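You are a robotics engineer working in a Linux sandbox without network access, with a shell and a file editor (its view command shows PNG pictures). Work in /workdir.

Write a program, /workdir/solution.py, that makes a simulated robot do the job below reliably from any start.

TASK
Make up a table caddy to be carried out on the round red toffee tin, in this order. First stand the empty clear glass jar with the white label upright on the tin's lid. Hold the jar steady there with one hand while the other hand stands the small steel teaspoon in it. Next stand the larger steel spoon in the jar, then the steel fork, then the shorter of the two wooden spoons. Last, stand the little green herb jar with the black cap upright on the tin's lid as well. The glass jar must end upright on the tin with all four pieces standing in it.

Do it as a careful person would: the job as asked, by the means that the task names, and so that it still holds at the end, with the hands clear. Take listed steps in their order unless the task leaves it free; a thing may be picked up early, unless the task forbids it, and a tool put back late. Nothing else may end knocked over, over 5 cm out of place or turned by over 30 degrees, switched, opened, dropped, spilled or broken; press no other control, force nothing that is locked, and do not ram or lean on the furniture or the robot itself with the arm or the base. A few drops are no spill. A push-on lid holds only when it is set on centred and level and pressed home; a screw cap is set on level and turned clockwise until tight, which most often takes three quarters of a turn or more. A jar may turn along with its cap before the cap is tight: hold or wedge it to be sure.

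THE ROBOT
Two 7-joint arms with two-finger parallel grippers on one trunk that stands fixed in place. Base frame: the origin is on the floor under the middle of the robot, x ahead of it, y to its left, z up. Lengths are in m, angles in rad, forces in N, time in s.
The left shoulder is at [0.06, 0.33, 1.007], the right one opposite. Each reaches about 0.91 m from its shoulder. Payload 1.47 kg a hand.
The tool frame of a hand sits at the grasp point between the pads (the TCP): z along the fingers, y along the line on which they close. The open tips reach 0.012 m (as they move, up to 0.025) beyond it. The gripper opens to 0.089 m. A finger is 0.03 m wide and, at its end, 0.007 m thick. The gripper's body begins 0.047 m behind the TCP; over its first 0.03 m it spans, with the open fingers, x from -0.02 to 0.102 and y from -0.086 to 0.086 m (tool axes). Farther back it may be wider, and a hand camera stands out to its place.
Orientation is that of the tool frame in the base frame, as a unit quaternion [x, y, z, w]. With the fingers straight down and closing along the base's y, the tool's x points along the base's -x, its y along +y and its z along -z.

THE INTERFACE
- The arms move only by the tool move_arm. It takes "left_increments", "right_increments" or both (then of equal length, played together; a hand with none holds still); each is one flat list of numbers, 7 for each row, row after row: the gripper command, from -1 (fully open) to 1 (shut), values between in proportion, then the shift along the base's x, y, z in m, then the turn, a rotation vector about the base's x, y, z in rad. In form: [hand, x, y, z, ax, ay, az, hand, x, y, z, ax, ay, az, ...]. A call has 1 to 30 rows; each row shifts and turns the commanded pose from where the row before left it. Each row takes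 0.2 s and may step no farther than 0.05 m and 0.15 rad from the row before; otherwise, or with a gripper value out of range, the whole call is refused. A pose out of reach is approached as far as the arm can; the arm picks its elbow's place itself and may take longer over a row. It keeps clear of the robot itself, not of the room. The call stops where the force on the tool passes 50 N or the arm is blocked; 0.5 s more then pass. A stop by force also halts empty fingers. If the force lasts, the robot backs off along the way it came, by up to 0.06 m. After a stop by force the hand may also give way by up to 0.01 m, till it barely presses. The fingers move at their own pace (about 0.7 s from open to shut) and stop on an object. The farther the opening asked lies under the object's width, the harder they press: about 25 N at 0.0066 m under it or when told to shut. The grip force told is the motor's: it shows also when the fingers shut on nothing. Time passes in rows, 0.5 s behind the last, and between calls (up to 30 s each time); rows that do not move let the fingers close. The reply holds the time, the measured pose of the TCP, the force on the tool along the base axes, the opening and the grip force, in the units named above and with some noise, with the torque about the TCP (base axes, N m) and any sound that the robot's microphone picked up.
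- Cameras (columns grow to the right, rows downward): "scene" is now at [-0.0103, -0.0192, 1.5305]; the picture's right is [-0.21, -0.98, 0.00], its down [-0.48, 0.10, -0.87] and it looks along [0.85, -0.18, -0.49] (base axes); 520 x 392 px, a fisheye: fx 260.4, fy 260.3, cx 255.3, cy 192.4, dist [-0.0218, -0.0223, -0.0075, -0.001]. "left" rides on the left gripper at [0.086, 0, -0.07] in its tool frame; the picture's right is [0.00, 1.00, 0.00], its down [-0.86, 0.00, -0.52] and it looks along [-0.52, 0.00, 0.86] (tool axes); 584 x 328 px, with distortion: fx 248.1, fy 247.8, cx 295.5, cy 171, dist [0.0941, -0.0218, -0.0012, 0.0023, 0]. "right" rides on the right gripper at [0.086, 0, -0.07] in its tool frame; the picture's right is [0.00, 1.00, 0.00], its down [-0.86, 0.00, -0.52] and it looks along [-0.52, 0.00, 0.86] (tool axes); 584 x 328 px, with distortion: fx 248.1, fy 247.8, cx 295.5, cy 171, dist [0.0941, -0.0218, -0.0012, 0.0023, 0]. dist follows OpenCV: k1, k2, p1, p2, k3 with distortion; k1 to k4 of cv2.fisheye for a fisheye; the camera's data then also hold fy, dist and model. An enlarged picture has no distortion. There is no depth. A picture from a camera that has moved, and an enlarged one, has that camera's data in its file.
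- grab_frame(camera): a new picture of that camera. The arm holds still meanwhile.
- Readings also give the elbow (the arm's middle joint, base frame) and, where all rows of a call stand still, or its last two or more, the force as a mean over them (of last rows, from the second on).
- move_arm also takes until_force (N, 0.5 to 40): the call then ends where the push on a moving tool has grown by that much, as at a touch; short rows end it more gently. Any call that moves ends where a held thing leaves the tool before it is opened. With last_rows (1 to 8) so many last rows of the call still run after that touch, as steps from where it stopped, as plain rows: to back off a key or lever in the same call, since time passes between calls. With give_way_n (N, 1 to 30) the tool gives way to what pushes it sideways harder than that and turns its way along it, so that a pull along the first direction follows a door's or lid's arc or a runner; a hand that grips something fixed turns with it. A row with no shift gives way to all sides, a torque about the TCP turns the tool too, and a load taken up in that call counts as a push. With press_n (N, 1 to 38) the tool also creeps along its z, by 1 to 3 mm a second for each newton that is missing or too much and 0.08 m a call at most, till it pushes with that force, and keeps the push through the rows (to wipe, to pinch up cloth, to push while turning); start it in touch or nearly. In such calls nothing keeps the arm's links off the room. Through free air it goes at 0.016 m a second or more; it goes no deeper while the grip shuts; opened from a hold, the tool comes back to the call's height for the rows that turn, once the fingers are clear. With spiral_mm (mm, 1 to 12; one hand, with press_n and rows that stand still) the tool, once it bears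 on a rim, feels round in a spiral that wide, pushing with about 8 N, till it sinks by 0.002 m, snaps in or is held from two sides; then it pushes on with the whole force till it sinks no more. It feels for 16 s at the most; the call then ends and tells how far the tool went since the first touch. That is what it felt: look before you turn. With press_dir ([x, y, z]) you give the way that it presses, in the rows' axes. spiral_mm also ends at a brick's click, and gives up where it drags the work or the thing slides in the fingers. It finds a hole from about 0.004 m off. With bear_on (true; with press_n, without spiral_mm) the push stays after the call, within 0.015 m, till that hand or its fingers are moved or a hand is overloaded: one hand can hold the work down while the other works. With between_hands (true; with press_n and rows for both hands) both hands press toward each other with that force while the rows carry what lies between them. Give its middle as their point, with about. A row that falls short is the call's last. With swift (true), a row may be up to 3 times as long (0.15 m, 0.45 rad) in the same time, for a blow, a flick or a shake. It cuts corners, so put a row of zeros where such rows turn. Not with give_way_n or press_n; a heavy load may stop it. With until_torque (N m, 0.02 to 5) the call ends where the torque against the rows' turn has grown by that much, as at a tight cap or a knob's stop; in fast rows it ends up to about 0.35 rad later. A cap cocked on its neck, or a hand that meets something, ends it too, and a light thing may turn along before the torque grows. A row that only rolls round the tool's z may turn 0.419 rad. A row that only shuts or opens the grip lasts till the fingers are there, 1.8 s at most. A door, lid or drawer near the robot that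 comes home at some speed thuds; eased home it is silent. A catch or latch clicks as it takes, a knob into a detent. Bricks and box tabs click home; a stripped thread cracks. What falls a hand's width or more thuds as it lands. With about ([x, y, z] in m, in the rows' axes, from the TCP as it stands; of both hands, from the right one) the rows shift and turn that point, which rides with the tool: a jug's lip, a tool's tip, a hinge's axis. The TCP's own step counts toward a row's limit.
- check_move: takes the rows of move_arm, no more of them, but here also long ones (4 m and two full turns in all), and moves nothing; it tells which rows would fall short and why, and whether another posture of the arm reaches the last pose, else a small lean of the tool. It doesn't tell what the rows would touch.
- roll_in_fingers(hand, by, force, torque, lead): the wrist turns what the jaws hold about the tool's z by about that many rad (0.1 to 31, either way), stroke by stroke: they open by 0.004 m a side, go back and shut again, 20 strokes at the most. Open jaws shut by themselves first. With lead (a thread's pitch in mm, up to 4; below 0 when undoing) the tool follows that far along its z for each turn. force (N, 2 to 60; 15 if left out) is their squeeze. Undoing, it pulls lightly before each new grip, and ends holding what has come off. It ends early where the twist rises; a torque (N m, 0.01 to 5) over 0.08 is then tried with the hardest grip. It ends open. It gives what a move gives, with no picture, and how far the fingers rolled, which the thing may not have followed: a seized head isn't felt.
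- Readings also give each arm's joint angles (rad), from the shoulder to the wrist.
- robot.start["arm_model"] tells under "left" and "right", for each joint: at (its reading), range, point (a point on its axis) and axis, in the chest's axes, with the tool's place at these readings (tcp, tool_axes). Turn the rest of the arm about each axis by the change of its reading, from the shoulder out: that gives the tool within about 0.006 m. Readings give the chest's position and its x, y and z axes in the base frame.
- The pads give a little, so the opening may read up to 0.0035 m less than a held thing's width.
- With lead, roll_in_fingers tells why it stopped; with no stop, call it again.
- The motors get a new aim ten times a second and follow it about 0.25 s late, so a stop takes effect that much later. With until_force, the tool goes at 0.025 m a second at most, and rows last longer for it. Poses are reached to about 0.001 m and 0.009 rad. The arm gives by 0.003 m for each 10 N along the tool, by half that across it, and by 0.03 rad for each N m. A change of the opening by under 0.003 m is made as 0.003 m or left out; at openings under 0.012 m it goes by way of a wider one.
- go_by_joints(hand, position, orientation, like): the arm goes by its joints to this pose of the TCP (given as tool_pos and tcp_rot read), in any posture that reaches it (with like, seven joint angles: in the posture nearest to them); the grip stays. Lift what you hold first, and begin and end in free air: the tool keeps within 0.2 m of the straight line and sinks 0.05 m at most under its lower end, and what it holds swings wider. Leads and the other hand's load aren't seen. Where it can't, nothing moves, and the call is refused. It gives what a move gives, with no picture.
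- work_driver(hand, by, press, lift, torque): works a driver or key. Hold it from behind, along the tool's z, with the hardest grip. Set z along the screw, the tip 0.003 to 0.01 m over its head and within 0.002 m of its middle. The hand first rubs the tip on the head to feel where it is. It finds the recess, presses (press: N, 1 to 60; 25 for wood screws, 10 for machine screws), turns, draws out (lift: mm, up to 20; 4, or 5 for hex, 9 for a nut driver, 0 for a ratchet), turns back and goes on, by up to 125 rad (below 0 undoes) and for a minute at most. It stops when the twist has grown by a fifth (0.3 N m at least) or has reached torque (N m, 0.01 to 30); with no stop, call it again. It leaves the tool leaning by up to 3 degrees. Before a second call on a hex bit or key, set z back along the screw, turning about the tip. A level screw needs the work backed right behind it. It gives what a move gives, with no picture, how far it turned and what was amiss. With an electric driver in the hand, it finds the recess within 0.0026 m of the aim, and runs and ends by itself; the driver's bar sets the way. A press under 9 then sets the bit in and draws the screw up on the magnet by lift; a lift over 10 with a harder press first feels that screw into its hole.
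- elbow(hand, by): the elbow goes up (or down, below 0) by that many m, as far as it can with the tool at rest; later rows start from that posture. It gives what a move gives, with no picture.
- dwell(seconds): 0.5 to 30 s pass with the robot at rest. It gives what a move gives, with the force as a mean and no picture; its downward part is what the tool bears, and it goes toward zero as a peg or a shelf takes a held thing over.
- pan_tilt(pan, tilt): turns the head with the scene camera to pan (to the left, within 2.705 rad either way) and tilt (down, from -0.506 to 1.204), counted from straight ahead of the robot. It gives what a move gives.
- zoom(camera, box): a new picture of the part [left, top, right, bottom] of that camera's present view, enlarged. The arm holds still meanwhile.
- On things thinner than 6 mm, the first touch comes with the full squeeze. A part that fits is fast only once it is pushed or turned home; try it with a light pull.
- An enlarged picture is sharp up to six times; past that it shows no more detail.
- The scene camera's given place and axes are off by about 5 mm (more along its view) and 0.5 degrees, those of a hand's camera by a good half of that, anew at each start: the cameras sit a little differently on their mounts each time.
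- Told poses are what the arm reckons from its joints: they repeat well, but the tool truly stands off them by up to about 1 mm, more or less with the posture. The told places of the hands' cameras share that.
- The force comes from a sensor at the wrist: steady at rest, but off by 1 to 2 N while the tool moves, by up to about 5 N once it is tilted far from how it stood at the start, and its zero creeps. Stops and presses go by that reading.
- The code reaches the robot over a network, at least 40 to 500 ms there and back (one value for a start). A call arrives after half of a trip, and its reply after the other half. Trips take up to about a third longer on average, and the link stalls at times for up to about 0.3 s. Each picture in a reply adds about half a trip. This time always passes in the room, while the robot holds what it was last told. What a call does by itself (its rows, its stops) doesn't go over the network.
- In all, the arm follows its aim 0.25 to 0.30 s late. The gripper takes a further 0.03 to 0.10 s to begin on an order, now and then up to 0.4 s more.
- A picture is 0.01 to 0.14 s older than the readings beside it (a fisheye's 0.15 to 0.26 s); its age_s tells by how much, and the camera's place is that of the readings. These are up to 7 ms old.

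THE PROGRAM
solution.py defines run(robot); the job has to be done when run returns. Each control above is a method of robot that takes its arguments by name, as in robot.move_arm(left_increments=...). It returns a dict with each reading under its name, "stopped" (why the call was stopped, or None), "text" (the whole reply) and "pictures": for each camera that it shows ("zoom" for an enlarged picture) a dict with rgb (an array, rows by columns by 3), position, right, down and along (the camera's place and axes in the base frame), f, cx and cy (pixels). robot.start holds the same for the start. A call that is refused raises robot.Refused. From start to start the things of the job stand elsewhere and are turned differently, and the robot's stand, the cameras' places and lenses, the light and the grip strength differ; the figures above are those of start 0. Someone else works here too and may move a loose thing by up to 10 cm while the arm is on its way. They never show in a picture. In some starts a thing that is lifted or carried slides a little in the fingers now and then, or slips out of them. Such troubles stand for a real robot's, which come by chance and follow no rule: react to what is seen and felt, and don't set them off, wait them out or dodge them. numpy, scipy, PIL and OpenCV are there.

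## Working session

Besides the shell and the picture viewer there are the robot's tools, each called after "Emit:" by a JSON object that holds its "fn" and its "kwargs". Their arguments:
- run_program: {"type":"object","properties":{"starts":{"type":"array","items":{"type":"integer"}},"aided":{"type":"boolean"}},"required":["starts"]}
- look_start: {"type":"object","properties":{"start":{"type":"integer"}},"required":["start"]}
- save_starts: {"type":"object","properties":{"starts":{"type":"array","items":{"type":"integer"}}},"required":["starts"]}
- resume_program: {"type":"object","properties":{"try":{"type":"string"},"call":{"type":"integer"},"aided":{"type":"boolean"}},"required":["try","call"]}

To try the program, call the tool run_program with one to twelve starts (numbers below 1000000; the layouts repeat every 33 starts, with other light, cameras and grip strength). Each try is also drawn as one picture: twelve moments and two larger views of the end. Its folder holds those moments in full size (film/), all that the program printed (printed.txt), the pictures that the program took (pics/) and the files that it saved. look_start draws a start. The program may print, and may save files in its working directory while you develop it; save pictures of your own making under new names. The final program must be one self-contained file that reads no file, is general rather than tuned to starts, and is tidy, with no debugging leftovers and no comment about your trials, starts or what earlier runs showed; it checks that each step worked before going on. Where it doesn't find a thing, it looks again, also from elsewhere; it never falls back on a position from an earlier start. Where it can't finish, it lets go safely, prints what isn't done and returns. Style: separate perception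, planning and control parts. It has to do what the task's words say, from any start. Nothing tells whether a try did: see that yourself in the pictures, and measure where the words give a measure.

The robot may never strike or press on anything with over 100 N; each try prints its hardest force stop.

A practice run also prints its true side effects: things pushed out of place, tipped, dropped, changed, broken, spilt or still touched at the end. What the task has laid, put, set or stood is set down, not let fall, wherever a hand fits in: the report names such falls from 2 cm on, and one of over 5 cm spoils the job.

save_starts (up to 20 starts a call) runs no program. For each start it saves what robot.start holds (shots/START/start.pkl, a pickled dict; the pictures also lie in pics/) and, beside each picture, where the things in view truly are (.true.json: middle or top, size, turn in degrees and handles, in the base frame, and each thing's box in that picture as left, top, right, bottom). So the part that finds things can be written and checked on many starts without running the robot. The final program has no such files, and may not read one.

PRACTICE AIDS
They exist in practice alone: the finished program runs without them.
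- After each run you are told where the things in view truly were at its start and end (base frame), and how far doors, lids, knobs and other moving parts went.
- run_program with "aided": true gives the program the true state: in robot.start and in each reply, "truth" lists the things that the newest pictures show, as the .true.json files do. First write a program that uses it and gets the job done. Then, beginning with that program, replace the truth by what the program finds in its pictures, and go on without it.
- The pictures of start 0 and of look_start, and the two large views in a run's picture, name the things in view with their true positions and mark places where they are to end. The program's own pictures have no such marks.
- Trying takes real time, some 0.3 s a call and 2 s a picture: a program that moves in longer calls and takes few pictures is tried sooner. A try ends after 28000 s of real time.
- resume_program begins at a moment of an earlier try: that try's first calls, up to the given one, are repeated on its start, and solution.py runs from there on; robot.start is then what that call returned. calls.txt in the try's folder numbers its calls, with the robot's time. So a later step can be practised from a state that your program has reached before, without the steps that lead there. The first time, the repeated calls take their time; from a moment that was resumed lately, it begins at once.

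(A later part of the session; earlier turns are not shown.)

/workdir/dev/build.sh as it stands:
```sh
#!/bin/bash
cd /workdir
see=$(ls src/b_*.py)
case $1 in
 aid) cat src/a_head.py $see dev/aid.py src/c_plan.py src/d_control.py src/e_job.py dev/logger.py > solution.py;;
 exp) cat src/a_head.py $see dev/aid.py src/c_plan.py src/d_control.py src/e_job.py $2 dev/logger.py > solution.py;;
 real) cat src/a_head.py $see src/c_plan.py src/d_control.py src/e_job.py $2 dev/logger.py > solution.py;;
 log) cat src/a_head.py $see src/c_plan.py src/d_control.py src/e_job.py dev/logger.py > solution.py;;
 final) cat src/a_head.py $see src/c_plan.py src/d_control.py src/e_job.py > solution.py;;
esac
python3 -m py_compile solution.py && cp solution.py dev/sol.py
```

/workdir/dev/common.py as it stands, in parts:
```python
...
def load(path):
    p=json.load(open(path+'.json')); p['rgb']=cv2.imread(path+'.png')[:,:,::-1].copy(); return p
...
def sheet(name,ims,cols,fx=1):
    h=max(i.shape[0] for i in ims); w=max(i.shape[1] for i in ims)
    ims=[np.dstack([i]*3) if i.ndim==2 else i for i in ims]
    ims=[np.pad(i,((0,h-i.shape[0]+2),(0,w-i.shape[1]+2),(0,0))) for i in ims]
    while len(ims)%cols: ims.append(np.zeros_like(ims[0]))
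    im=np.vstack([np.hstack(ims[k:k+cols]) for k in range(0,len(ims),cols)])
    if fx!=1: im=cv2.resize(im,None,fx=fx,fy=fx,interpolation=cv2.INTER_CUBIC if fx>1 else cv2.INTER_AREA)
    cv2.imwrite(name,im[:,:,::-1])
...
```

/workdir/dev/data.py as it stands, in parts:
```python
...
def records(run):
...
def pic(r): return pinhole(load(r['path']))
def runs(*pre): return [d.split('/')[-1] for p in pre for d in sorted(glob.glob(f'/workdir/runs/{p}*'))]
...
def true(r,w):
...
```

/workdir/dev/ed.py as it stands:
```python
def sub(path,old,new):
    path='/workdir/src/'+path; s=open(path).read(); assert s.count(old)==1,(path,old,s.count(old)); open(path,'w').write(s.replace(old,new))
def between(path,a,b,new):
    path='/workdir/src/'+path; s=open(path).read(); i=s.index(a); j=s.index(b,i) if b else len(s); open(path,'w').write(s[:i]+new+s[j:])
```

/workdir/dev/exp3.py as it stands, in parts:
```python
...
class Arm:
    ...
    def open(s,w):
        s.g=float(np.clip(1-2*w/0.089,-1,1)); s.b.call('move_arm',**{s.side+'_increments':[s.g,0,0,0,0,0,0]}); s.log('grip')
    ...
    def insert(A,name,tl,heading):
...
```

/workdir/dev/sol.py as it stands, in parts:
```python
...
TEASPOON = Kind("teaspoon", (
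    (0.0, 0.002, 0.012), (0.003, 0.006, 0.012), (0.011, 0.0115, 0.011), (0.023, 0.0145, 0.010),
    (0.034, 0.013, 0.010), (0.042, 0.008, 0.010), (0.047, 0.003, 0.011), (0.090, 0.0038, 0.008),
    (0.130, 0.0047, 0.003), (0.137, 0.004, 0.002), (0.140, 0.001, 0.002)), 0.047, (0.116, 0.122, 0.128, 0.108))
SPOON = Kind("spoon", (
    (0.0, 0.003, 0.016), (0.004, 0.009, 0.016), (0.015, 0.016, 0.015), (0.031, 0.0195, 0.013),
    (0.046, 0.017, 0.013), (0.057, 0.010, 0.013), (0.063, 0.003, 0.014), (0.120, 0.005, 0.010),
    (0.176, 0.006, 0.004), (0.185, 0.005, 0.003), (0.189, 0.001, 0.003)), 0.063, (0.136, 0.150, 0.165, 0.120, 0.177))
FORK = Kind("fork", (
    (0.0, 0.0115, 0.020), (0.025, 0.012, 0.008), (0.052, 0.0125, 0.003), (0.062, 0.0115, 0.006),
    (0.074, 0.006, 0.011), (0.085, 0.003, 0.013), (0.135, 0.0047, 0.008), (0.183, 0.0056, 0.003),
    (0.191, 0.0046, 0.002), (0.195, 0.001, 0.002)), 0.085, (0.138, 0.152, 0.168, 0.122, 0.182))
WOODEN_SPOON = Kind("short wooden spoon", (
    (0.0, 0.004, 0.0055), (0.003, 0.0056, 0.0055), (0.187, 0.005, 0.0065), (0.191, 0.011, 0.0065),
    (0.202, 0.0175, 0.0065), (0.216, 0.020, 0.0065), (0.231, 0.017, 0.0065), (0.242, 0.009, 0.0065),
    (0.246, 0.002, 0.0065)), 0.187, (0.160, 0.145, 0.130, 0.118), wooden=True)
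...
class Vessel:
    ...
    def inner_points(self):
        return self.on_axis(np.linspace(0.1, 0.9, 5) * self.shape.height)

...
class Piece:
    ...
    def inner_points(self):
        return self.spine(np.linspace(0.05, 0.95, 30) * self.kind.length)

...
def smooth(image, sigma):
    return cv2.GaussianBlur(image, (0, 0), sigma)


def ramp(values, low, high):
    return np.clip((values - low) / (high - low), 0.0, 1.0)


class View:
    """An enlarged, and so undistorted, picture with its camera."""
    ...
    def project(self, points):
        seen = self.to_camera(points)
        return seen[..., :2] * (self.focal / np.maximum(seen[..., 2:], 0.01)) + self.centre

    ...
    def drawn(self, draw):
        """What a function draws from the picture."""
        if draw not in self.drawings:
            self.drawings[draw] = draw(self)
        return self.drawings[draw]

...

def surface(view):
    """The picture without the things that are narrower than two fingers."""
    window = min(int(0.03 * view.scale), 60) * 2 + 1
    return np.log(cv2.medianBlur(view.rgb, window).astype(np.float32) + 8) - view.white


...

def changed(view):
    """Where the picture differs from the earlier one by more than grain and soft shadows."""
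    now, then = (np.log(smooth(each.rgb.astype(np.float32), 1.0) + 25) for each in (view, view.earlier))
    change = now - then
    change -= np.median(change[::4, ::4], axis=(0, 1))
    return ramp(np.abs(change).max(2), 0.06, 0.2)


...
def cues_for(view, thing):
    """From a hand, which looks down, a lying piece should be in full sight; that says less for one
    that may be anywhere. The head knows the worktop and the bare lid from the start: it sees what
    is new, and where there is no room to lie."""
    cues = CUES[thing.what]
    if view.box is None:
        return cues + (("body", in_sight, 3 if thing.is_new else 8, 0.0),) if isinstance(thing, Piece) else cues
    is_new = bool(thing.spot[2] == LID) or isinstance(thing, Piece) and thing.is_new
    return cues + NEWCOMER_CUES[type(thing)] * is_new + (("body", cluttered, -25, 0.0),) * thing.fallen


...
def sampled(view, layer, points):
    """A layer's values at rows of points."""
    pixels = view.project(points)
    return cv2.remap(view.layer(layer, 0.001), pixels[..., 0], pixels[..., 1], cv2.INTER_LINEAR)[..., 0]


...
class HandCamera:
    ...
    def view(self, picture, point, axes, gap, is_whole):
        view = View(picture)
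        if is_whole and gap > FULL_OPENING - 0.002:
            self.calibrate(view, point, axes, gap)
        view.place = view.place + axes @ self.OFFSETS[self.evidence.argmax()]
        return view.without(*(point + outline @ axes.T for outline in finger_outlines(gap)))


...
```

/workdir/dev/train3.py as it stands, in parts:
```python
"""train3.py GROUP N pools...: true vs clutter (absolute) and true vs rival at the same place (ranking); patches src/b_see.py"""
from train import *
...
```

View /workdir/dev/v.png

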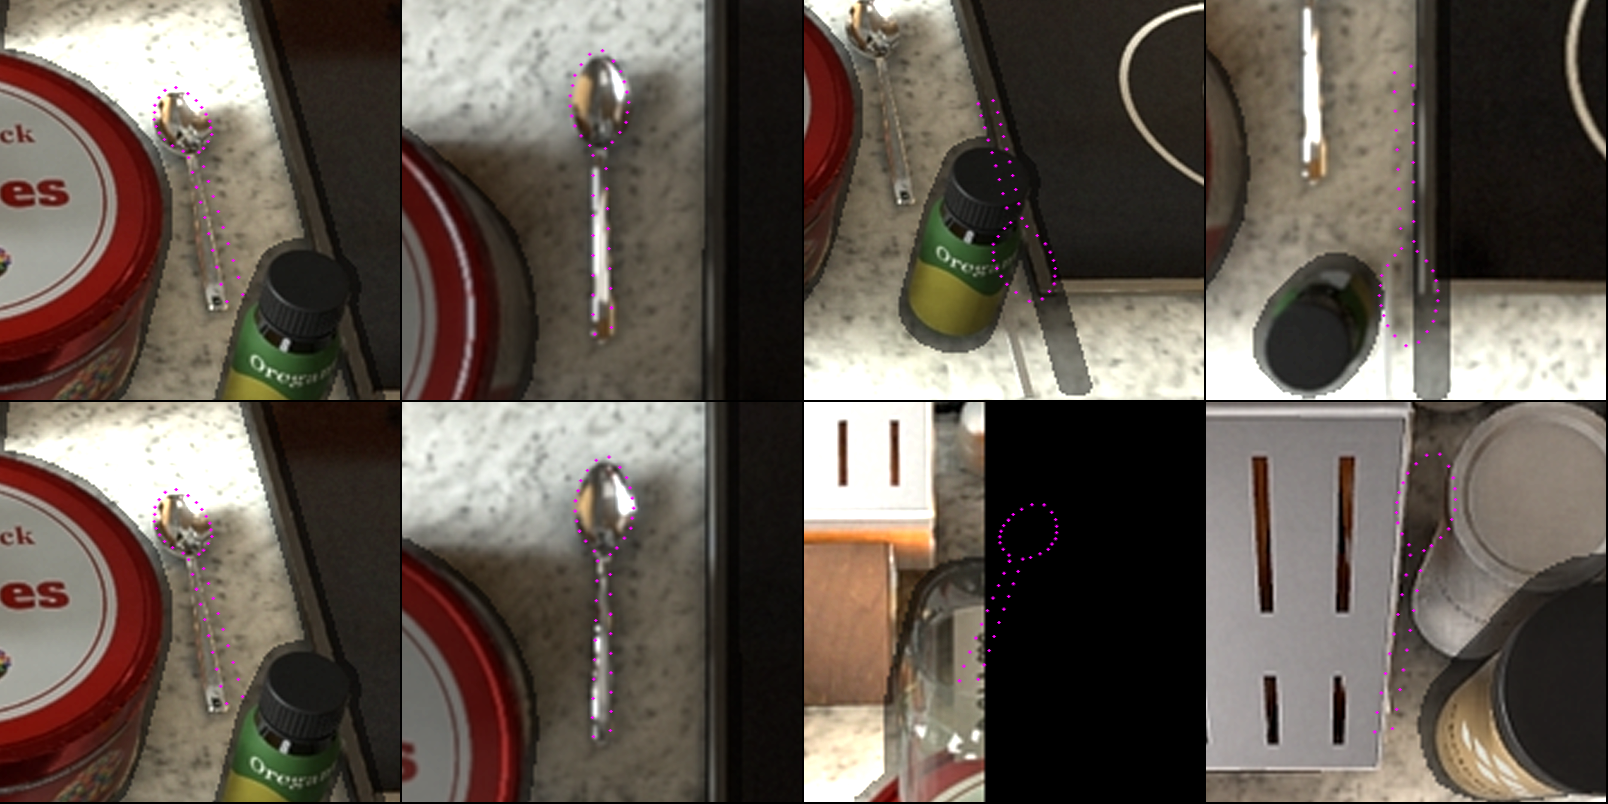

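```bash
cd /workdir/dev; cat ev.py; ls /tmp/views | wc -l; ls ../runs | grep -c start; cat > /tmp/c1.py <<'E'
import sys; sys.path.insert(0,'/workdir/dev')
from data import *
out=[]
for run in runs('01','020','021'):
    try: R=[r for r in records(run) if r['cam']=='scene' and r['box'] and 'scan' in r['fn']]
    except Exception as e: continue
    if len(R)<2: continue
    out.append((run,R[0],R[1]))
pickle.dump(out,open('/tmp/firstscans.pkl','wb')); print(len(out),[o[0] for o in out])
E
python3 /tmp/c1.py
```

```text
"""local search for pieces with the head's views and one hand view; prints true and false ratings"""
import os; os.environ['OMP_NUM_THREADS']='1'; os.environ['OPENBLAS_NUM_THREADS']='1'
from data import *
from replay import tx
from cand import rim
import time,multiprocessing as mp
cv2.setNumThreads(1)
def same(t,f,tol=0.014): return t is not None and apart(t.spot,f.spot)<tol and abs(nearest_angle(f.yaw-t.yaw,0))<0.2
def cases(run,kinds,near=0.13):
    heads=[]; done=set(); last=-9
    for r,v in views(run):
        if r['cam']=='scene':
            if 'scan' in r['fn'] or (run<'012' and 'survey' in r['fn']): heads=(heads if r['n']==last+1 else [])+[v]; last=r['n']
            continue
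        if (r['box'] and r['box'][0]>0) or v.axes[2,2]>-0.99 or v.place[2]<1.2: continue
        T={w:true(r,w) for w in NAMES}; T={w:t for w,t in T.items() if t is not None}
        for k in kinds:
            if k in T and apart(T[k].spot,v.place)<near:
                key=(k.name,*np.round(T[k].spot,2),*np.round(v.place[:2]/0.04),len(heads) and bool(T[GLASS].spot[2]>0.95) if GLASS in T else 0)
                if key not in done: done.add(key); yield r,k,T,heads[:2],v
def job(run):
    out=[]
    for r,k,T,heads,v in cases(run,[k for k in KINDS if k.name[:2] in sys.argv[1].split(',')]):
        others=[t for w,t in T.items() if w is not k and not(w is GLASS and t.spot[2]<0.95)]+[rim(run)]; t=T[k]; t0=time.time()
        vs=leaving_out(heads+[v],others,t.spot); A=list(t.spot+[0.02,0.03,0]+level_grid(0.11,0.11))
        C=[f for f in sightings(vs,Piece(k,t.spot,0,False),A,others)]; rank=next((i for i,f in enumerate(C) if same(t,f.thing)),-1); C=[f for f in C if not clashes(f.thing,others)]
        F=best_of(f for f in C if not (apart(t.spot,f.thing.spot)<0.03 and abs(nearest_angle(f.thing.yaw-t.yaw,0))<0.3))
        out.append((k.name,run,r['n'],rank,confirmed(vs,t).rating,best_of(f for f in C if same(t,f.thing)).rating,F.rating,tx(F.thing),tx(t),time.time()-t0))
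    return out
if __name__=='__main__':
    with mp.Pool(2,maxtasksperchild=1) as p: O=sum(p.map(job,runs(*sys.argv[2:]),1),[])
    for k in dict.fromkeys(o[0] for o in O):
        L=[o for o in O if o[0]==k]; print(k,len(L),'t%.1f'%np.mean([o[-1] for o in L]),'ranks',np.bincount([o[3]+1 for o in L]),'true',np.round(sorted(o[4] for o in L)[:8],1),'false',np.round(sorted(-o[6] for o in L)[:8],1))
        for o in sorted(L,key=lambda o:o[5]-o[6])[:7]: print('   ',o[1],o[2],'rank',o[3],'%.1f %.1f F %.1f'%o[4:7],o[7][-22:],o[8][-22:])
44
74
42 ['012_start3', '014_start13', '014_start70', '015_start11', '015_start13', '015_start19', '015_start72', '016_start11', '016_start19', '016_start3', '016_start72', '017_start100', '017_start101', '017_start104', '017_start106', '017_start107', '017_start108', '018_start100', '018_start108', '018_start113', '018_start115', '018_start117', '018_start120', '018_start121', '018_start123', '019_start113', '019_start115', '019_start124', '019_start126', '019_start130', '019_start132', '020_start113', '020_start115', '020_start126', '021_start133', '021_start137', '021_start141', '021_start146', '021_start148', '021_start154', '021_start157', '021_start163']
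```

```bash
cd /workdir/dev; cat > /tmp/c2.py <<'E'
import sys; sys.path.insert(0,'/workdir/dev')
from data import *
F=pickle.load(open('/tmp/firstscans.pkl','rb')); rows=[]
for run,a,b in F:
    for r,ks in((a,[TEASPOON]),(b,[SPOON,FORK,WOODEN_SPOON])):
        v=View(pic(r))
        for k in ks:
            t=true(r,k)
            if t is None: continue
            P=t.inner_points()[None]; uv=v.project(P); base=cv2.remap(v.drawn(surface).astype(np.float32),uv[...,0],uv[...,1],cv2.INTER_LINEAR)[0]
            rows.append((float(sampled(v,off_worktop,P).mean()),run,k.name,base.mean(1).min(),np.ptp(base,axis=1).max(),v))
rows.sort(key=lambda r:-r[0])
for r in rows[:14]: print('%.2f %s %s dark %.2f col %.2f'%r[:5])
ims=[]
for r in rows[:4]:
    v=r[5]; ims+=[v.rgb,(np.dstack([ramp(np.ptp(v.drawn(surface),axis=2),0.15,0.35),ramp(v.drawn(surface).mean(2),-0.7,-1.0),np.zeros_like(v.visible)])*120+v.rgb*0.5).astype(np.uint8)]
sheet('v.png',ims,4,0.8)
E
python3 /tmp/c2.py
```

```text
0.59 017_start100 teaspoon dark -0.77 col 0.35
0.57 018_start100 teaspoon dark -0.78 col 0.33
0.53 021_start141 teaspoon dark -0.59 col 0.39
0.45 021_start137 teaspoon dark -0.71 col 0.30
0.26 016_start11 teaspoon dark -0.67 col 0.30
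0.24 018_start121 teaspoon dark -0.55 col 0.30
0.24 015_start11 teaspoon dark -0.66 col 0.29
0.20 018_start108 teaspoon dark -0.56 col 0.26
0.18 017_start108 teaspoon dark -0.55 col 0.25
0.17 021_start154 teaspoon dark -0.34 col 0.23
0.13 018_start120 fork dark -0.36 col 0.47
0.12 017_start106 teaspoon dark -0.72 col 0.24
0.09 021_start133 teaspoon dark -0.62 col 0.19
0.08 017_start104 teaspoon dark -0.56 col 0.20
```

View /workdir/dev/v.png

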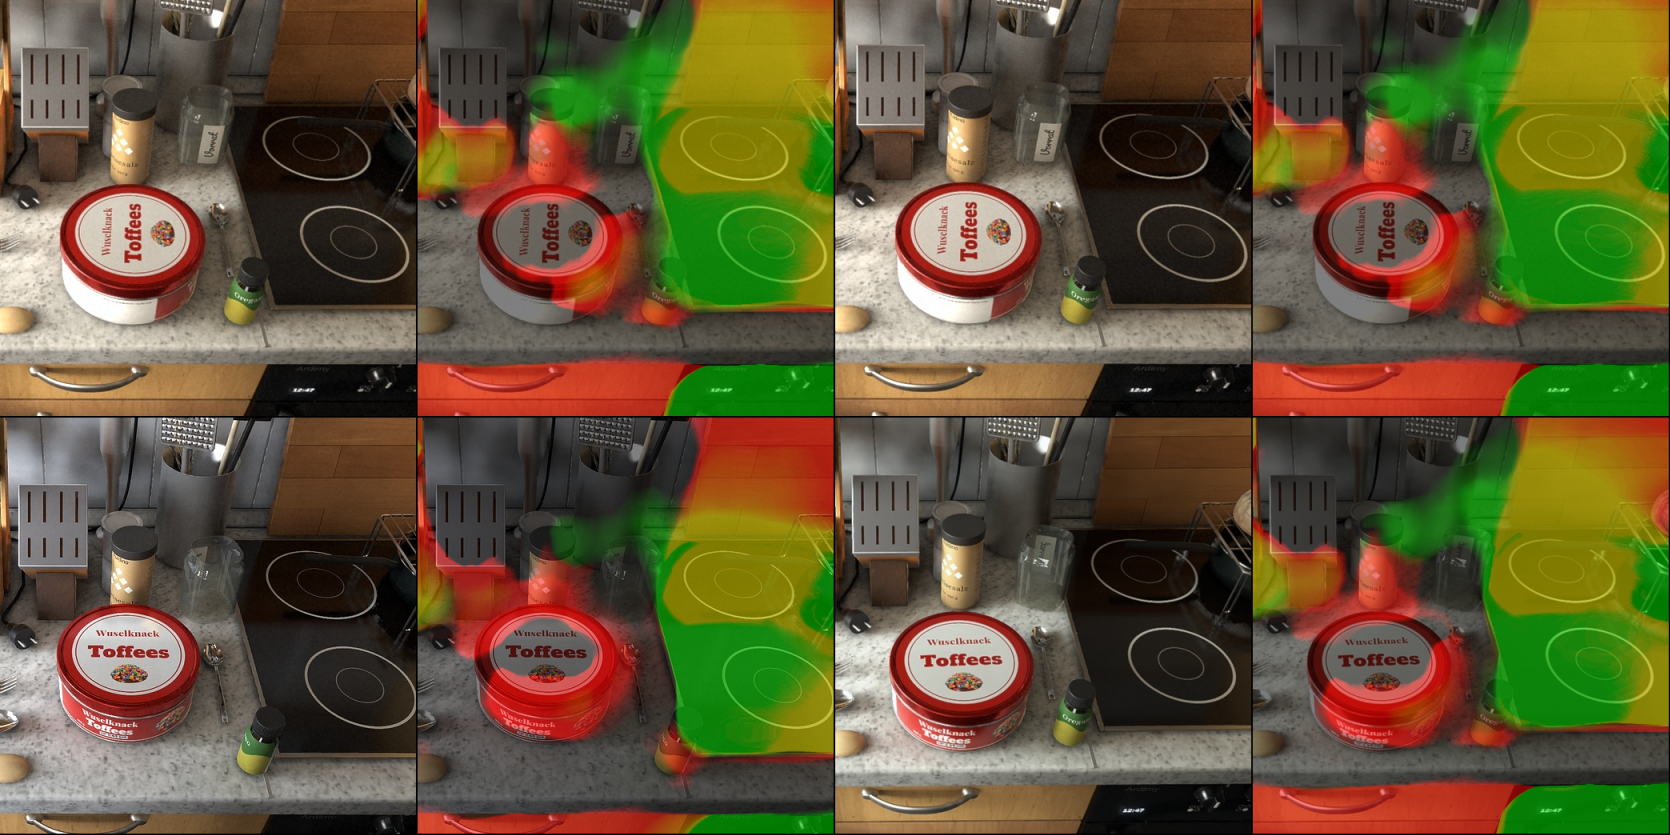

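```bash
cd /workdir/dev; cat > /tmp/c3.py <<'E'
import sys; sys.path.insert(0,'/workdir/dev')
from data import *
def off2(view):
    other=np.maximum(ramp(np.ptp(view.colour,axis=2),0.25,0.45),ramp(view.drawn(brightness),-0.8,-1.2))
    return ramp(smooth(other,0.008*view.scale),0.4,0.75)
F=pickle.load(open('/tmp/firstscans.pkl','rb')); rows=[]
for run,a,b in F:
    for r,ks in((a,[TEASPOON]),(b,[SPOON,FORK,WOODEN_SPOON])):
        v=View(pic(r))
        for k in ks:
            t=true(r,k)
            if t is None: continue
            P=t.inner_points()[None]
            rows.append((float(sampled(v,off2,P).mean()),float(sampled(v,off_worktop,P).mean()),run,k.name,v))
rows.sort(key=lambda r:-r[0])
for r in rows[:8]: print('%.2f (was %.2f) %s %s'%r[:4])
sel=rows[:2]+sorted(rows,key=lambda r:-r[1])[1:3]
ims=[]
for r in sel:
    v=r[4]; z=np.zeros_like(v.visible); ims+=[(np.dstack([z,v.drawn(f),z])*120+v.rgb*0.6).clip(0,255).astype(np.uint8) for f in (off_worktop,off2)]
sheet('v.png',ims,4,0.8)
E
python3 /tmp/c3.py
```

```text
0.20 (was 0.04) 021_start146 teaspoon
0.18 (was 0.00) 014_start70 short wooden spoon
0.18 (was 0.01) 017_start106 short wooden spoon
0.17 (was 0.01) 019_start113 short wooden spoon
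0.17 (was 0.01) 018_start113 short wooden spoon
0.17 (was 0.01) 020_start113 short wooden spoon
0.17 (was 0.00) 012_start3 short wooden spoon
0.17 (was 0.00) 021_start146 short wooden spoon
```

View /workdir/dev/v.png

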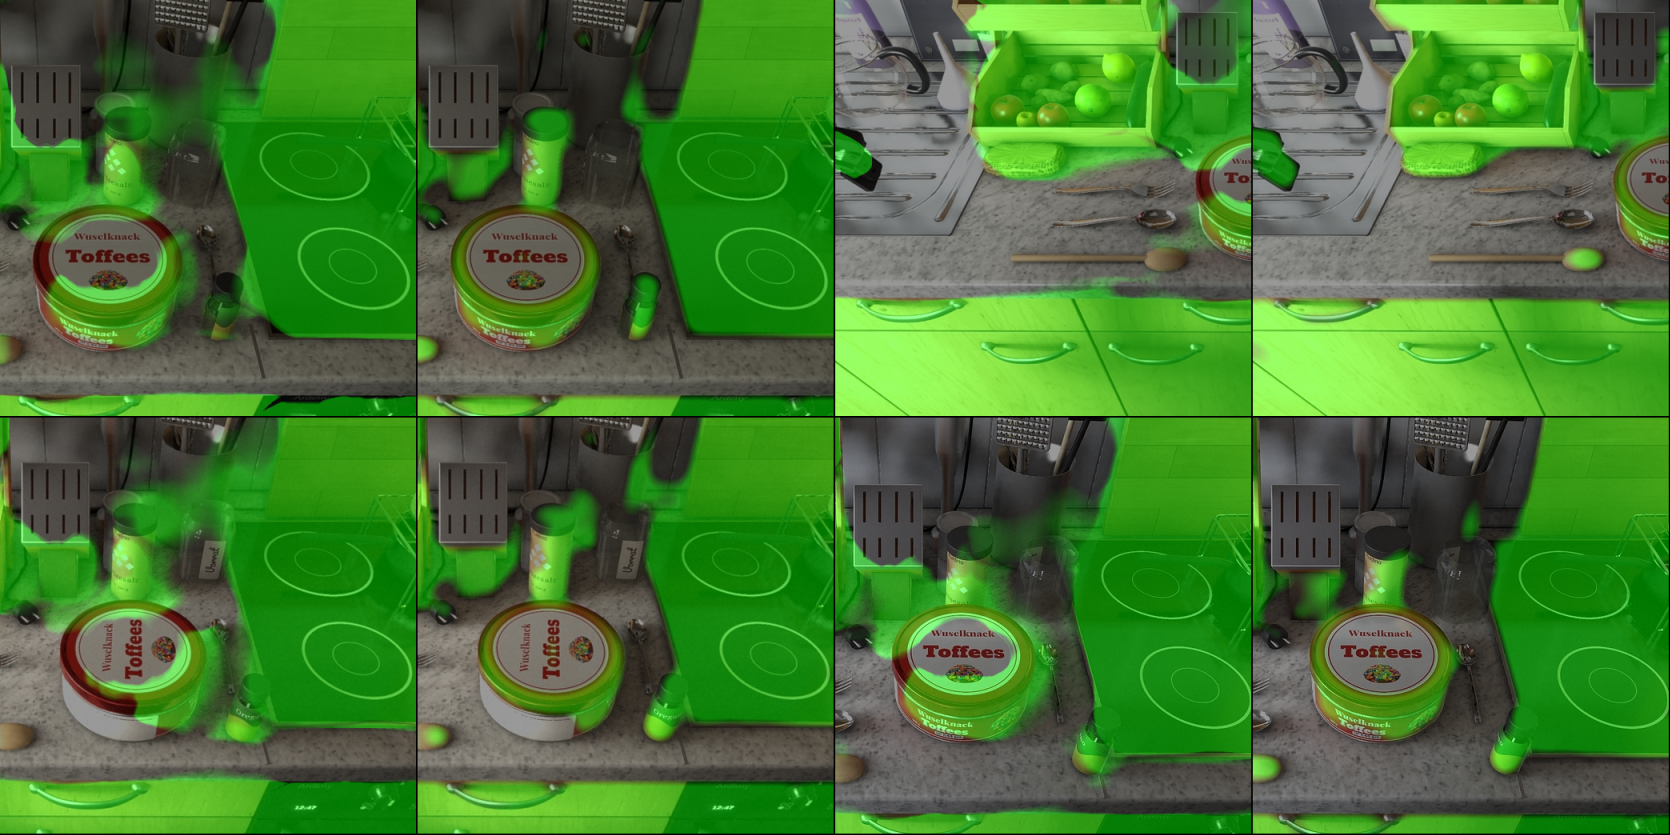

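```bash
cd /workdir/dev; cat > /tmp/c3.py <<'E'
import sys; sys.path.insert(0,'/workdir/dev')
from data import *
def mk(c0,c1,d0,d1,w):
    def off2(view):
        other=np.maximum(ramp(np.ptp(view.colour,axis=2),c0,c1),ramp(view.drawn(brightness),d0,d1))
        return cv2.medianBlur(np.uint8(255*other),min(int(w*view.scale),60)*2+1).astype(np.float32)/255
    return off2
fs=[off_worktop,mk(0.15,0.35,-0.7,-1.0,0.03),mk(0.2,0.4,-0.75,-1.1,0.03),mk(0.2,0.4,-0.75,-1.1,0.022),mk(0.25,0.45,-0.8,-1.15,0.022)]
F=pickle.load(open('/tmp/firstscans.pkl','rb')); rows=[]
for run,a,b in F:
    for r,ks in((a,[TEASPOON]),(b,[SPOON,FORK,WOODEN_SPOON])):
        v=View(pic(r))
        for k in ks:
            t=true(r,k)
            if t is None: continue
            P=t.inner_points()[None]
            rows.append(([float(sampled(v,f,P).mean()) for f in fs],run,k.name,v))
for i in range(len(fs)): print(i,['%.2f %s%s'%(r[0][i],r[2][:2],r[1][-3:]) for r in sorted(rows,key=lambda r:-r[0][i])[:8]])
sel=sorted(rows,key=lambda r:-r[0][0])[1:4]
ims=[]
for r in sel:
    v=r[3]; z=np.zeros_like(v.visible); ims+=[(np.dstack([z,v.drawn(f),z])*120+v.rgb*0.6).clip(0,255).astype(np.uint8) for f in fs[1:]]
sheet('v.png',ims,4,0.7)
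E
python3 /tmp/c3.py
```

```text
0 ['0.59 te100', '0.57 te100', '0.53 te141', '0.45 te137', '0.26 tet11', '0.24 te121', '0.24 tet11', '0.20 te108']
1 ['0.24 te100', '0.24 te100', '0.14 te141', '0.12 te106', '0.10 te137', '0.07 te120', '0.06 te146', '0.05 tet11']
2 ['0.09 te100', '0.08 te100', '0.05 te106', '0.03 te146', '0.01 te113', '0.01 te113', '0.00 te113', '0.00 te163']
3 ['0.22 te146', '0.13 sh113', '0.13 sh113', '0.13 sh113', '0.12 sh157', '0.12 sh106', '0.11 sh141', '0.11 sh117']
4 ['0.19 te146', '0.09 sh113', '0.09 sh113', '0.09 sh113', '0.08 te113', '0.08 te113', '0.08 sh157', '0.08 sh141']
```

View /workdir/dev/v.png

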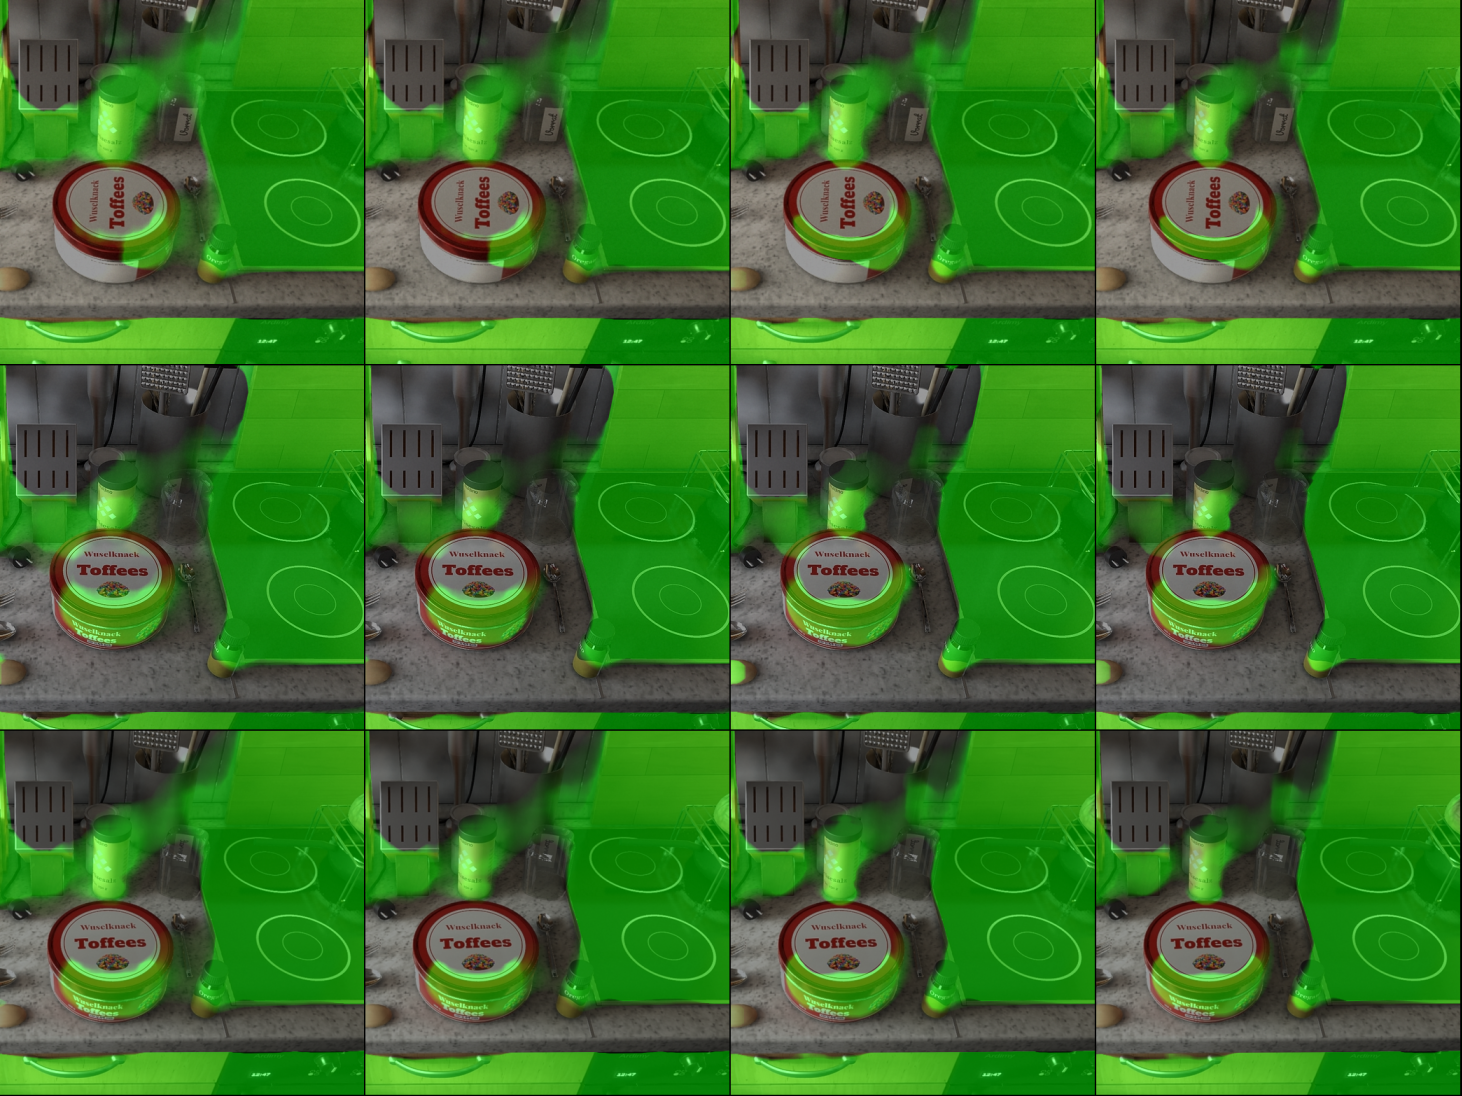

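```bash
cd /workdir/dev; time python3 ev.py te 016 017 018 019 020 021 2>&1 | tail -12; cat > /tmp/e2.py <<'E'
import sys; sys.path.insert(0,'/workdir/dev')
from ed import *
between('b_see.py','def surface(view):','def changed(view):','''def broadly(view, image):
    """A picture of bytes without what is narrower than two fingers."""
    return cv2.medianBlur(image, min(int(0.03 * view.scale), 60) * 2 + 1).astype(np.float32)


def odd(view):
    """How far a pixel's colour is from that of the surface round it."""
    change = view.colour + view.white - np.log(broadly(view, view.rgb) + 8)
    return ramp(np.abs(change).max(2) + np.ptp(change, axis=2), 0.12, 0.6)


def off_worktop(view):
    """The worktop is light and grey, unlike the hob and what stands at the back."""
    unlike = np.maximum(ramp(np.ptp(view.colour, axis=2), 0.2, 0.4), ramp(view.drawn(brightness), -0.75, -1.1))
    return broadly(view, np.uint8(255 * unlike)) / 255


''')
sub('b_see.py','''        return cues + (("body", in_sight, 3 if thing.is_new else 8, 0.0),) if isinstance(thing, Piece) else cues
''','''        if isinstance(thing, Vessel):
            return cues
        return cues + (("handle edge, head edge", in_sight, 3 if thing.is_new else 8, 0.0),)
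''')
E
python3 /tmp/e2.py; ./build.sh log; grep -n "surface" sol.py | grep -v '"""'; time python3 ev.py te 016 017 018 019 020 021 2>&1 | tail -12
```

```text
teaspoon 144 t3.7 ranks [ 13 122   0   1   1   5   0   0   1   1] true [-14.3  -9.3  -7.7   2.5   2.7   4.    4.1   4.6] false [-15.4 -14.7 -13.3 -12.1 -10.9 -10.9 -10.5 -10.4]
    016_start72 181 rank -1 8.2 -inf F 10.3 0.459 -0.274 0.91|183) 0.527 -0.175 0.91|141)
    016_start72 183 rank -1 6.8 -inf F 9.5 0.500 -0.276 0.91|186) 0.527 -0.175 0.91|141)
    016_start72 225 rank -1 6.2 -inf F 8.4 0.458 -0.273 0.91|181) 0.529 -0.175 0.91|160)
    019_start113 101 rank -1 -7.7 -inf F 10.0 0.699 -0.021 0.91|346) (0.591 0.052 0.91|250)
    019_start113 104 rank -1 -14.3 -inf F 14.7 (0.623 0.019 0.91|199) (0.591 0.052 0.91|250)
    019_start113 113 rank -1 -9.3 -inf F 8.5 0.659 -0.025 0.91|283) (0.591 0.052 0.91|250)
    019_start115 76 rank -1 7.8 -inf F 5.9 (0.584 -0.015 0.91|77) n(0.531 -0.132 0.91|1)
Still running in the background as job /tmp/bash_jobs.1000/c6e83d79fb85 (pid 10804).
real	5m17.323s
user	9m57.691s
sys	0m17.266s
```

```bash
cd /workdir/dev; cat ../runs/021_start141/printed.txt; python3 lg.py 021_start141 38 200 teaspoon | grep -v "set_openi<go_over\|go_by_\|zoom<close_up\|park<" | cut -c1-150
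```

```text
Setback: the left hand met something.
Setback: there is no way to the teaspoon.
Setback: the left hand met something.
Setback: the fingers did not close on the teaspoon's handle.
The caddy is made up.
42 move_a go<go_over t115 R(0.637 -0.024 1.164|   0 31) g88.7 F[0, 0, 0]
43 zoom zoom<hand_view [teasp [0.48, -0.18, 0.917] 0]
45 move_a set_openi<hover_ove t132 L(0.329 0.420 1.150|  -0 17) g29.5 F[0, 0, 0]
46 move_a go<hover_ove t135 L(0.666 0.020 1.118| 100 -20) g30.7 F[-2, 2, 4]
47 move_a go<creep t137 L(0.667 0.019 1.117| 100 -20) g30.5 F[-3, 0, 1] STOP stopped in row 1 (left hand)
54 move_a go<go_over t150 L(0.639 0.010 1.165|   0 31) g88.5 F[0, 0, 0]
55 zoom zoom<hand_view [teasp [0.48, -0.18, 0.917] 0]
57 move_a go<go_over t158 R(0.622 -0.151 1.166|  -0 31) g88.7 F[0, 0, 0]
58 zoom zoom<hand_view [teasp [0.48, -0.18, 0.917] 0]
59 move_a go<go_over t161 R(0.484 -0.159 1.165|  -0 31) g88.7 F[0, 0, 0]
60 zoom zoom<hand_view [teasp [0.48, -0.18, 0.917] 0]
62 move_a go<go_over t167 L(0.463 0.220 1.166|   0 31) g88.5 F[0, 0, -1]
63 zoom zoom<hand_view [teasp [0.48, -0.18, 0.917] 0]
68 move_a go<go_over t198 R(0.645 -0.017 1.167|  -0 31) g88.7 F[0, 0, 0]
69 zoom zoom<hand_view [teasp [0.48, -0.18, 0.917] 0]
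70 move_a go<go_over t201 R(0.623 -0.148 1.164|  -0 31) g88.7 F[0, 0, 0]
71 zoom zoom<hand_view [teasp [0.48, -0.18, 0.917] 0]
72 move_a go<go_over t203 R(0.482 -0.160 1.165|  -0 31) g88.7 F[0, 0, 1]
73 zoom zoom<hand_view [teasp [0.48, -0.18, 0.917] 0]
75 move_a go<go_over t209 L(0.463 0.220 1.165|   0 31) g88.5 F[0, 0, -1]
76 zoom zoom<hand_view [teasp [0.48, -0.18, 0.917] 0]
78 move_a go<go_over t215 R(0.642 -0.342 1.167|  -0 31) g88.7 F[0, 0, 0]
79 zoom zoom<hand_view [teasp [0.48, -0.18, 0.917] 0]
80 move_a go<go_over t218 R(0.444 -0.380 1.165|   0 31) g88.7 F[0, 0, 1]
81 zoom zoom<hand_view [teasp [0.48, -0.18, 0.917] 0]
82 move_a go<go_over t221 R(0.383 -0.120 1.166|  -0 31) g88.7 F[0, 0, 0]
83 zoom zoom<hand_view [teasp [0.48, -0.18, 0.917] 0]
85 move_a go<go_over t227 L(0.464 0.020 1.166|   0 31) g88.5 F[0, 0, 0]
86 zoom zoom<hand_view [teasp [0.48, -0.18, 0.917] 0]
87 move_a go<go_over t230 L(0.441 0.360 1.165|  -0 31) g88.5 F[0, 0, -1]
88 zoom zoom<hand_view [teasp [0.48, -0.18, 0.917] 0]
90 move_a set_openi<hover_ove t246 L(0.330 0.420 1.150|   0 17) g30.5 F[0, 0, 0]
91 move_a go<hover_ove t250 L(0.620 0.010 1.116|  85 -20) g30.5 F[0, 0, 0]
92 move_a go<creep t253 L(0.619 0.010 1.085|  85 -20) g30.0 F[-2, 1, 0] STOP stopped in row 3 (left hand)
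99 move_a go<go_over t266 L(0.606 0.000 1.166|   0 31) g88.7 F[0, 0, 0]
100 zoom zoom<hand_view [teasp [0.48, -0.18, 0.917] 0]
102 move_a go<go_over t274 R(0.622 -0.151 1.166|  -0 31) g88.7 F[0, 0, 1]
103 zoom zoom<hand_view [teasp [0.48, -0.18, 0.917] 0]
104 move_a go<go_over t277 R(0.483 -0.159 1.165|  -0 31) g88.7 F[0, 0, 0]
105 zoom zoom<hand_view [teasp [0.48, -0.18, 0.917] 0]
107 move_a go<go_over t282 L(0.462 0.220 1.166|   0 31) g88.7 F[-1, 0, 0]
108 zoom zoom<hand_view [teasp [0.48, -0.18, 0.917] 0]
110 move_a go<go_over t288 R(0.642 -0.340 1.166|   0 31) g88.7 F[0, 0, 0]
111 zoom zoom<hand_view [teasp [0.48, -0.18, 0.917] 0]
112 move_a go<go_over t291 R(0.444 -0.380 1.166|   0 31) g88.7 F[-1, 0, 0]
113 zoom zoom<hand_view [teasp [0.48, -0.18, 0.917] 0]
114 move_a go<go_over t294 R(0.382 -0.119 1.166|   0 31) g88.7 F[0, 0, 0]
115 zoom zoom<hand_view [teasp [0.48, -0.18, 0.917] 0]
117 move_a go<go_over t300 L(0.463 0.019 1.166|   0 31) g88.7 F[0, 0, -1]
118 zoom zoom<hand_view [teasp [0.48, -0.18, 0.917] 0]
119 move_a go<go_over t304 L(0.443 0.361 1.165|  -0 32) g88.7 F[0, 0, 0]
120 zoom zoom<hand_view [teasp [0.48, -0.18, 0.917] 0]
122 move_a set_openi<hover_ove t320 R(0.330 -0.421 1.150|  -0 17) g29.5 F[0, 0, 0]
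123 move_a go<hover_ove t324 R(0.493 -0.177 1.115| -90  0) g29.5 F[0, 0, 0]
124 move_a go<creep t328 R(0.494 -0.177 1.023| -90 -0) g29.5 F[0, 0, 0]
125 zoom zoom<hand_view [teasp [0.48, -0.18, 0.917] 0]
126 move_a set_openi<press_on_ t330 R(0.493 -0.177 1.023| -90 -0) g0.0 F[0, 0, 0]
127 move_a feel<press_on_ t334 R(0.485 -0.181 0.947| -88  0) g0.0 F[0, 0, 2] STOP stopped in row 6 (right hand
128 move_a slide_int<stand_pie t337 R(0.449 -0.243 0.939| -88  0) g0.0 F[0, 2, 4]
135 move_a go<go_over t349 R(0.441 -0.182 1.165|  -0 31) g88.7 F[0, 0, 1]
136 zoom zoom<hand_view [teasp [0.48, -0.182, 0.917] 0]
138 move_a go<go_over t361 L(0.447 -0.022 1.198|   0 31) g88.7 F[0, 0, 0]
139 zoom zoom<hand_view [teasp [0.48, -0.182, 0.917] 0]
141 move_a go<steady_gl t369 L(0.495 0.113 1.114| -94 85) g88.7 F[0, 0, 0]
142 elbow raise_elb<steady_gl t370 L(0.495 0.114 1.115| -94 85) g88.7 F[-1, 0, 0]
143 move_a go<steady_gl t372 L(0.491 0.054 1.035| -94 85) g88.7 F[0, 0, -1]
145 move_a go<creep t376 L(0.486 -0.015 1.035| -94 85) g88.7 F[-1, 0, 0]
146 move_a set_openi<take t378 L(0.486 -0.015 1.035| -94 85) g83.3 F[0, 0, -1]
147 move_a set_openi<hover_ove t379 R(0.330 -0.420 1.150|   0 17) g29.5 F[0, 0, 0]
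148 move_a go<hover_ove t385 R(0.415 -0.186 1.116|-178 -23) g29.5 F[0, 0, 0]
149 move_a go<creep t390 R(0.417 -0.185 1.024|-179 -23) g29.5 F[0, 0, 0]
150 zoom zoom<hand_view [teasp [0.48, -0.182, 0.917] 0]
151 move_a feel<pinch_pie t395 R(0.411 -0.187 0.939|-179 -23) g29.5 F[0, 1, 1] STOP stopped in row 6 (right hand
152 move_a set_openi<take t396 R(0.410 -0.187 0.939|-179 -23) g0.0 F[0, 0, 1]
153 move_a set_openi<take t397 R(0.410 -0.187 0.939|-179 -23) g30.0 F[0, 0, 0]
156 move_a set_openi<let_go t407 L(0.486 -0.015 1.035| -94 85) g88.7 F[0, 0, 0]
164 move_a go<go_over t422 R(0.442 -0.185 1.165|  -0 31) g88.7 F[0, 0, 0]
165 zoom zoom<hand_view [teasp [0.48, -0.174, 0.917] 10]
166 move_a go<go_over t424 R(0.622 -0.150 1.165|   0 31) g88.7 F[1, 0, 0]
167 zoom zoom<hand_view [teasp [0.48, -0.174, 0.917] 10]
168 move_a go<go_over t427 R(0.482 -0.160 1.165|   0 31) g88.7 F[0, 0, 1]
169 zoom zoom<hand_view [teasp [0.48, -0.174, 0.917] 10]
171 move_a go<go_over t433 L(0.463 0.219 1.164|   0 31) g88.7 F[0, 0, 0]
172 zoom zoom<hand_view [teasp [0.48, -0.174, 0.917] 10]
174 move_a go<go_over t452 L(0.449 -0.020 1.198|   0 31) g88.7 F[0, 0, 0]
175 zoom zoom<hand_view [teasp [0.48, -0.174, 0.917] 10]
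177 move_a go<steady_gl t460 L(0.491 0.114 1.115| -91 85) g88.7 F[-1, 0, 0]
178 move_a go<steady_gl t461 L(0.488 0.054 1.034| -91 85) g88.7 F[0, 0, 0]
180 move_a go<creep t466 L(0.488 -0.016 1.036| -90 85) g88.7 F[0, 0, -1]
181 move_a set_openi<take t467 L(0.488 -0.016 1.036| -90 85) g83.3 F[0, 0, -1]
182 move_a set_openi<hover_ove t469 R(0.331 -0.419 1.150|   0 17) g29.5 F[0, 0, 0]
183 move_a go<hover_ove t475 R(0.420 -0.185 1.116|-168 -22) g29.5 F[0, 0, 0]
184 move_a go<creep t480 R(0.419 -0.186 1.024|-167 -23) g29.5 F[0, 0, 1]
185 zoom zoom<hand_view [teasp [0.48, -0.174, 0.917] 10]
186 move_a feel<pinch_pie t485 R(0.419 -0.182 0.939|-172 -23) g29.5 F[0, 0, 2] STOP stopped in row 6 (right hand
187 move_a set_openi<take t486 R(0.418 -0.182 0.939|-173 -23) g9.2 F[0, 0, 1]
188 move_a go<pick_up_p t488 R(0.418 -0.182 1.029|-172 -23) g9.2 F[0, 0, 0]
189 move_a go<pick_up_p t492 R(0.496 -0.232 1.028|  82 -23) g9.2 F[0, 0, 0]
191 move_a go<bring_to_ t496 R(0.493 -0.012 1.215|  62 53) g9.2 F[0, 0, 0]
193 move_a feel<lower_int t501 R(0.486 -0.025 1.117|  62 50) g8.5 F[0, 0, 0] STOP stopped in row 7 (right hand
194 move_a set_openi<let_go t502 R(0.486 -0.025 1.117|  62 50) g26.7 F[0, 0, 0]
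197 move_a set_openi<let_go t509 L(0.488 -0.016 1.036| -90 85) g88.7 F[0, 0, -1]
```

```bash
cat /tmp/bash_jobs.1000/c6e83d79fb85/stdout | tail -9; cd /workdir/dev; python3 /tmp/s3.py 018 2>&1 | cut -c1-200 | tail -40
```

```text
    019_start115 76 rank -1 7.8 -inf F 5.9 (0.584 -0.015 0.91|77) n(0.531 -0.132 0.91|1)
teaspoon 144 t3.8 ranks [  6 137   0   0   0   1] true [-14.3  -9.3  -7.7   2.4   3.2   4.7   7.8  10.3] false [-14.7 -14.5 -12.5 -12.3 -12.2 -11.2 -11.2 -11. ]
    016_start72 181 rank -1 4.7 -inf F 8.5 0.509 -0.279 0.91|188) 0.527 -0.175 0.91|141)
    016_start72 183 rank -1 3.2 -inf F 7.1 0.656 -0.020 0.91|357) 0.527 -0.175 0.91|141)
    016_start72 225 rank -1 2.4 -inf F 7.3 0.509 -0.279 0.91|189) 0.529 -0.175 0.91|160)
    019_start113 101 rank -1 -7.7 -inf F 10.0 0.699 -0.021 0.91|346) (0.591 0.052 0.91|250)
    019_start113 104 rank -1 -14.3 -inf F 14.7 (0.623 0.019 0.91|199) (0.591 0.052 0.91|250)
    019_start113 113 rank -1 -9.3 -inf F 7.2 (0.622 0.031 0.91|195) (0.591 0.052 0.91|250)
    016_start72 19 rank 0 11.5 11.5 F 9.8 0.506 -0.280 0.91|188) n(0.530 -0.230 0.91|0)
018_100 52 teas yaw0 at [ 8. -2.]  -91  0 z0.947>0.947 plan [ 48. -13.] got [ 46. -12.] 2 F [-3.  0.  5.] 4.0 7
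018_108 65 teas yaw0 at [ 7. -3.]  -89 -0 z0.948>0.947 plan [140.  -3.] got [139.  -2.] 0 F [-3.  0.  4.] 4.0 18
018_113 51 teas yaw0 at [ 8. -1.]  -90  0 z0.948>0.948 plan [79. -1.] got [78.  0.] 1 F [-3. -0.  4.] 4.0 11
018_120 51 teas yaw0 at [ 7. -2.]  -89 -0 z0.947>0.947 plan [79.  0.] got [78.  0.] 1 F [-3.  0.  4.] 4.0 11
019_113 51 teas yaw0 at [ 7. -2.]  -90 -0 z0.948>0.948 plan [80.  1.] got [78.  1.] 1 F [-2. -0.  4.] 4.0 11
019_115 51 teas yaw0 at [6. 1.]    1  0 z0.948>0.940 plan [80.  0.] got [ 1. -2.] 1 F [-0. -0.  1.] 4.0 11
019_115 125 teas yaw1 at [ 4. -1.]    4  0 z0.948>0.939 plan [81. -2.] got [  1. -10.] 9 F [-0. -0.  1.] 4.0 11
019_124 50 teas yaw0 at [ 7. -2.]  -89 -0 z0.947>0.947 plan [79. -0.] got [78.  0.] 0 F [-3. -0.  5.] 4.0 10
019_132 51 teas yaw0 at [ 7. -2.]  -90  0 z0.947>0.947 plan [79.  0.] got [77.  1.] 0 F [-3.  0.  5.] 4.0 11
020_113 51 teas yaw0 at [ 7. -0.]  -89  0 z0.948>0.948 plan [85.  7.] got [84.  7.] 0 F [-3. -0.  4.] 4.0 11
021_133 52 teas yaw0 at [ 6. -1.]  -90  0 z0.947>0.947 plan [71. -1.] got [69. -1.] 0 F [-2.  0.  4.] 4.0 9
021_137 144 teas yaw0 at [-106.  -44.]  -89 20 z0.938>0.937 plan [49. 33.] got [0. 1.] -1 F [-4. -2.  8.] 4.0 8
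021_141 128 teas yaw0 at [ 5. -2.]  -88  0 z0.947>0.939 plan [-36. -61.] got [ 0. -2.] 0 F [-0.  2.  4.] 4.0 9
021_146 68 teas yaw0 at [ 8. -3.]  -89 -0 z0.947>0.947 plan [84.  1.] got [83.  2.] 1 F [-2. -0.  5.] 4.0 11
021_148 51 teas yaw0 at [ 5. -4.]  -90  0 z0.947>0.947 plan [85. -0.] got [83.  0.] 1 F [-3. -0.  4.] 4.0 11
021_157 51 teas yaw0 at [ 7. -1.]  -89 -0 z0.947>0.947 plan [85.  7.] got [84.  7.] 0 F [-4. -0.  4.] 4.0 11
```

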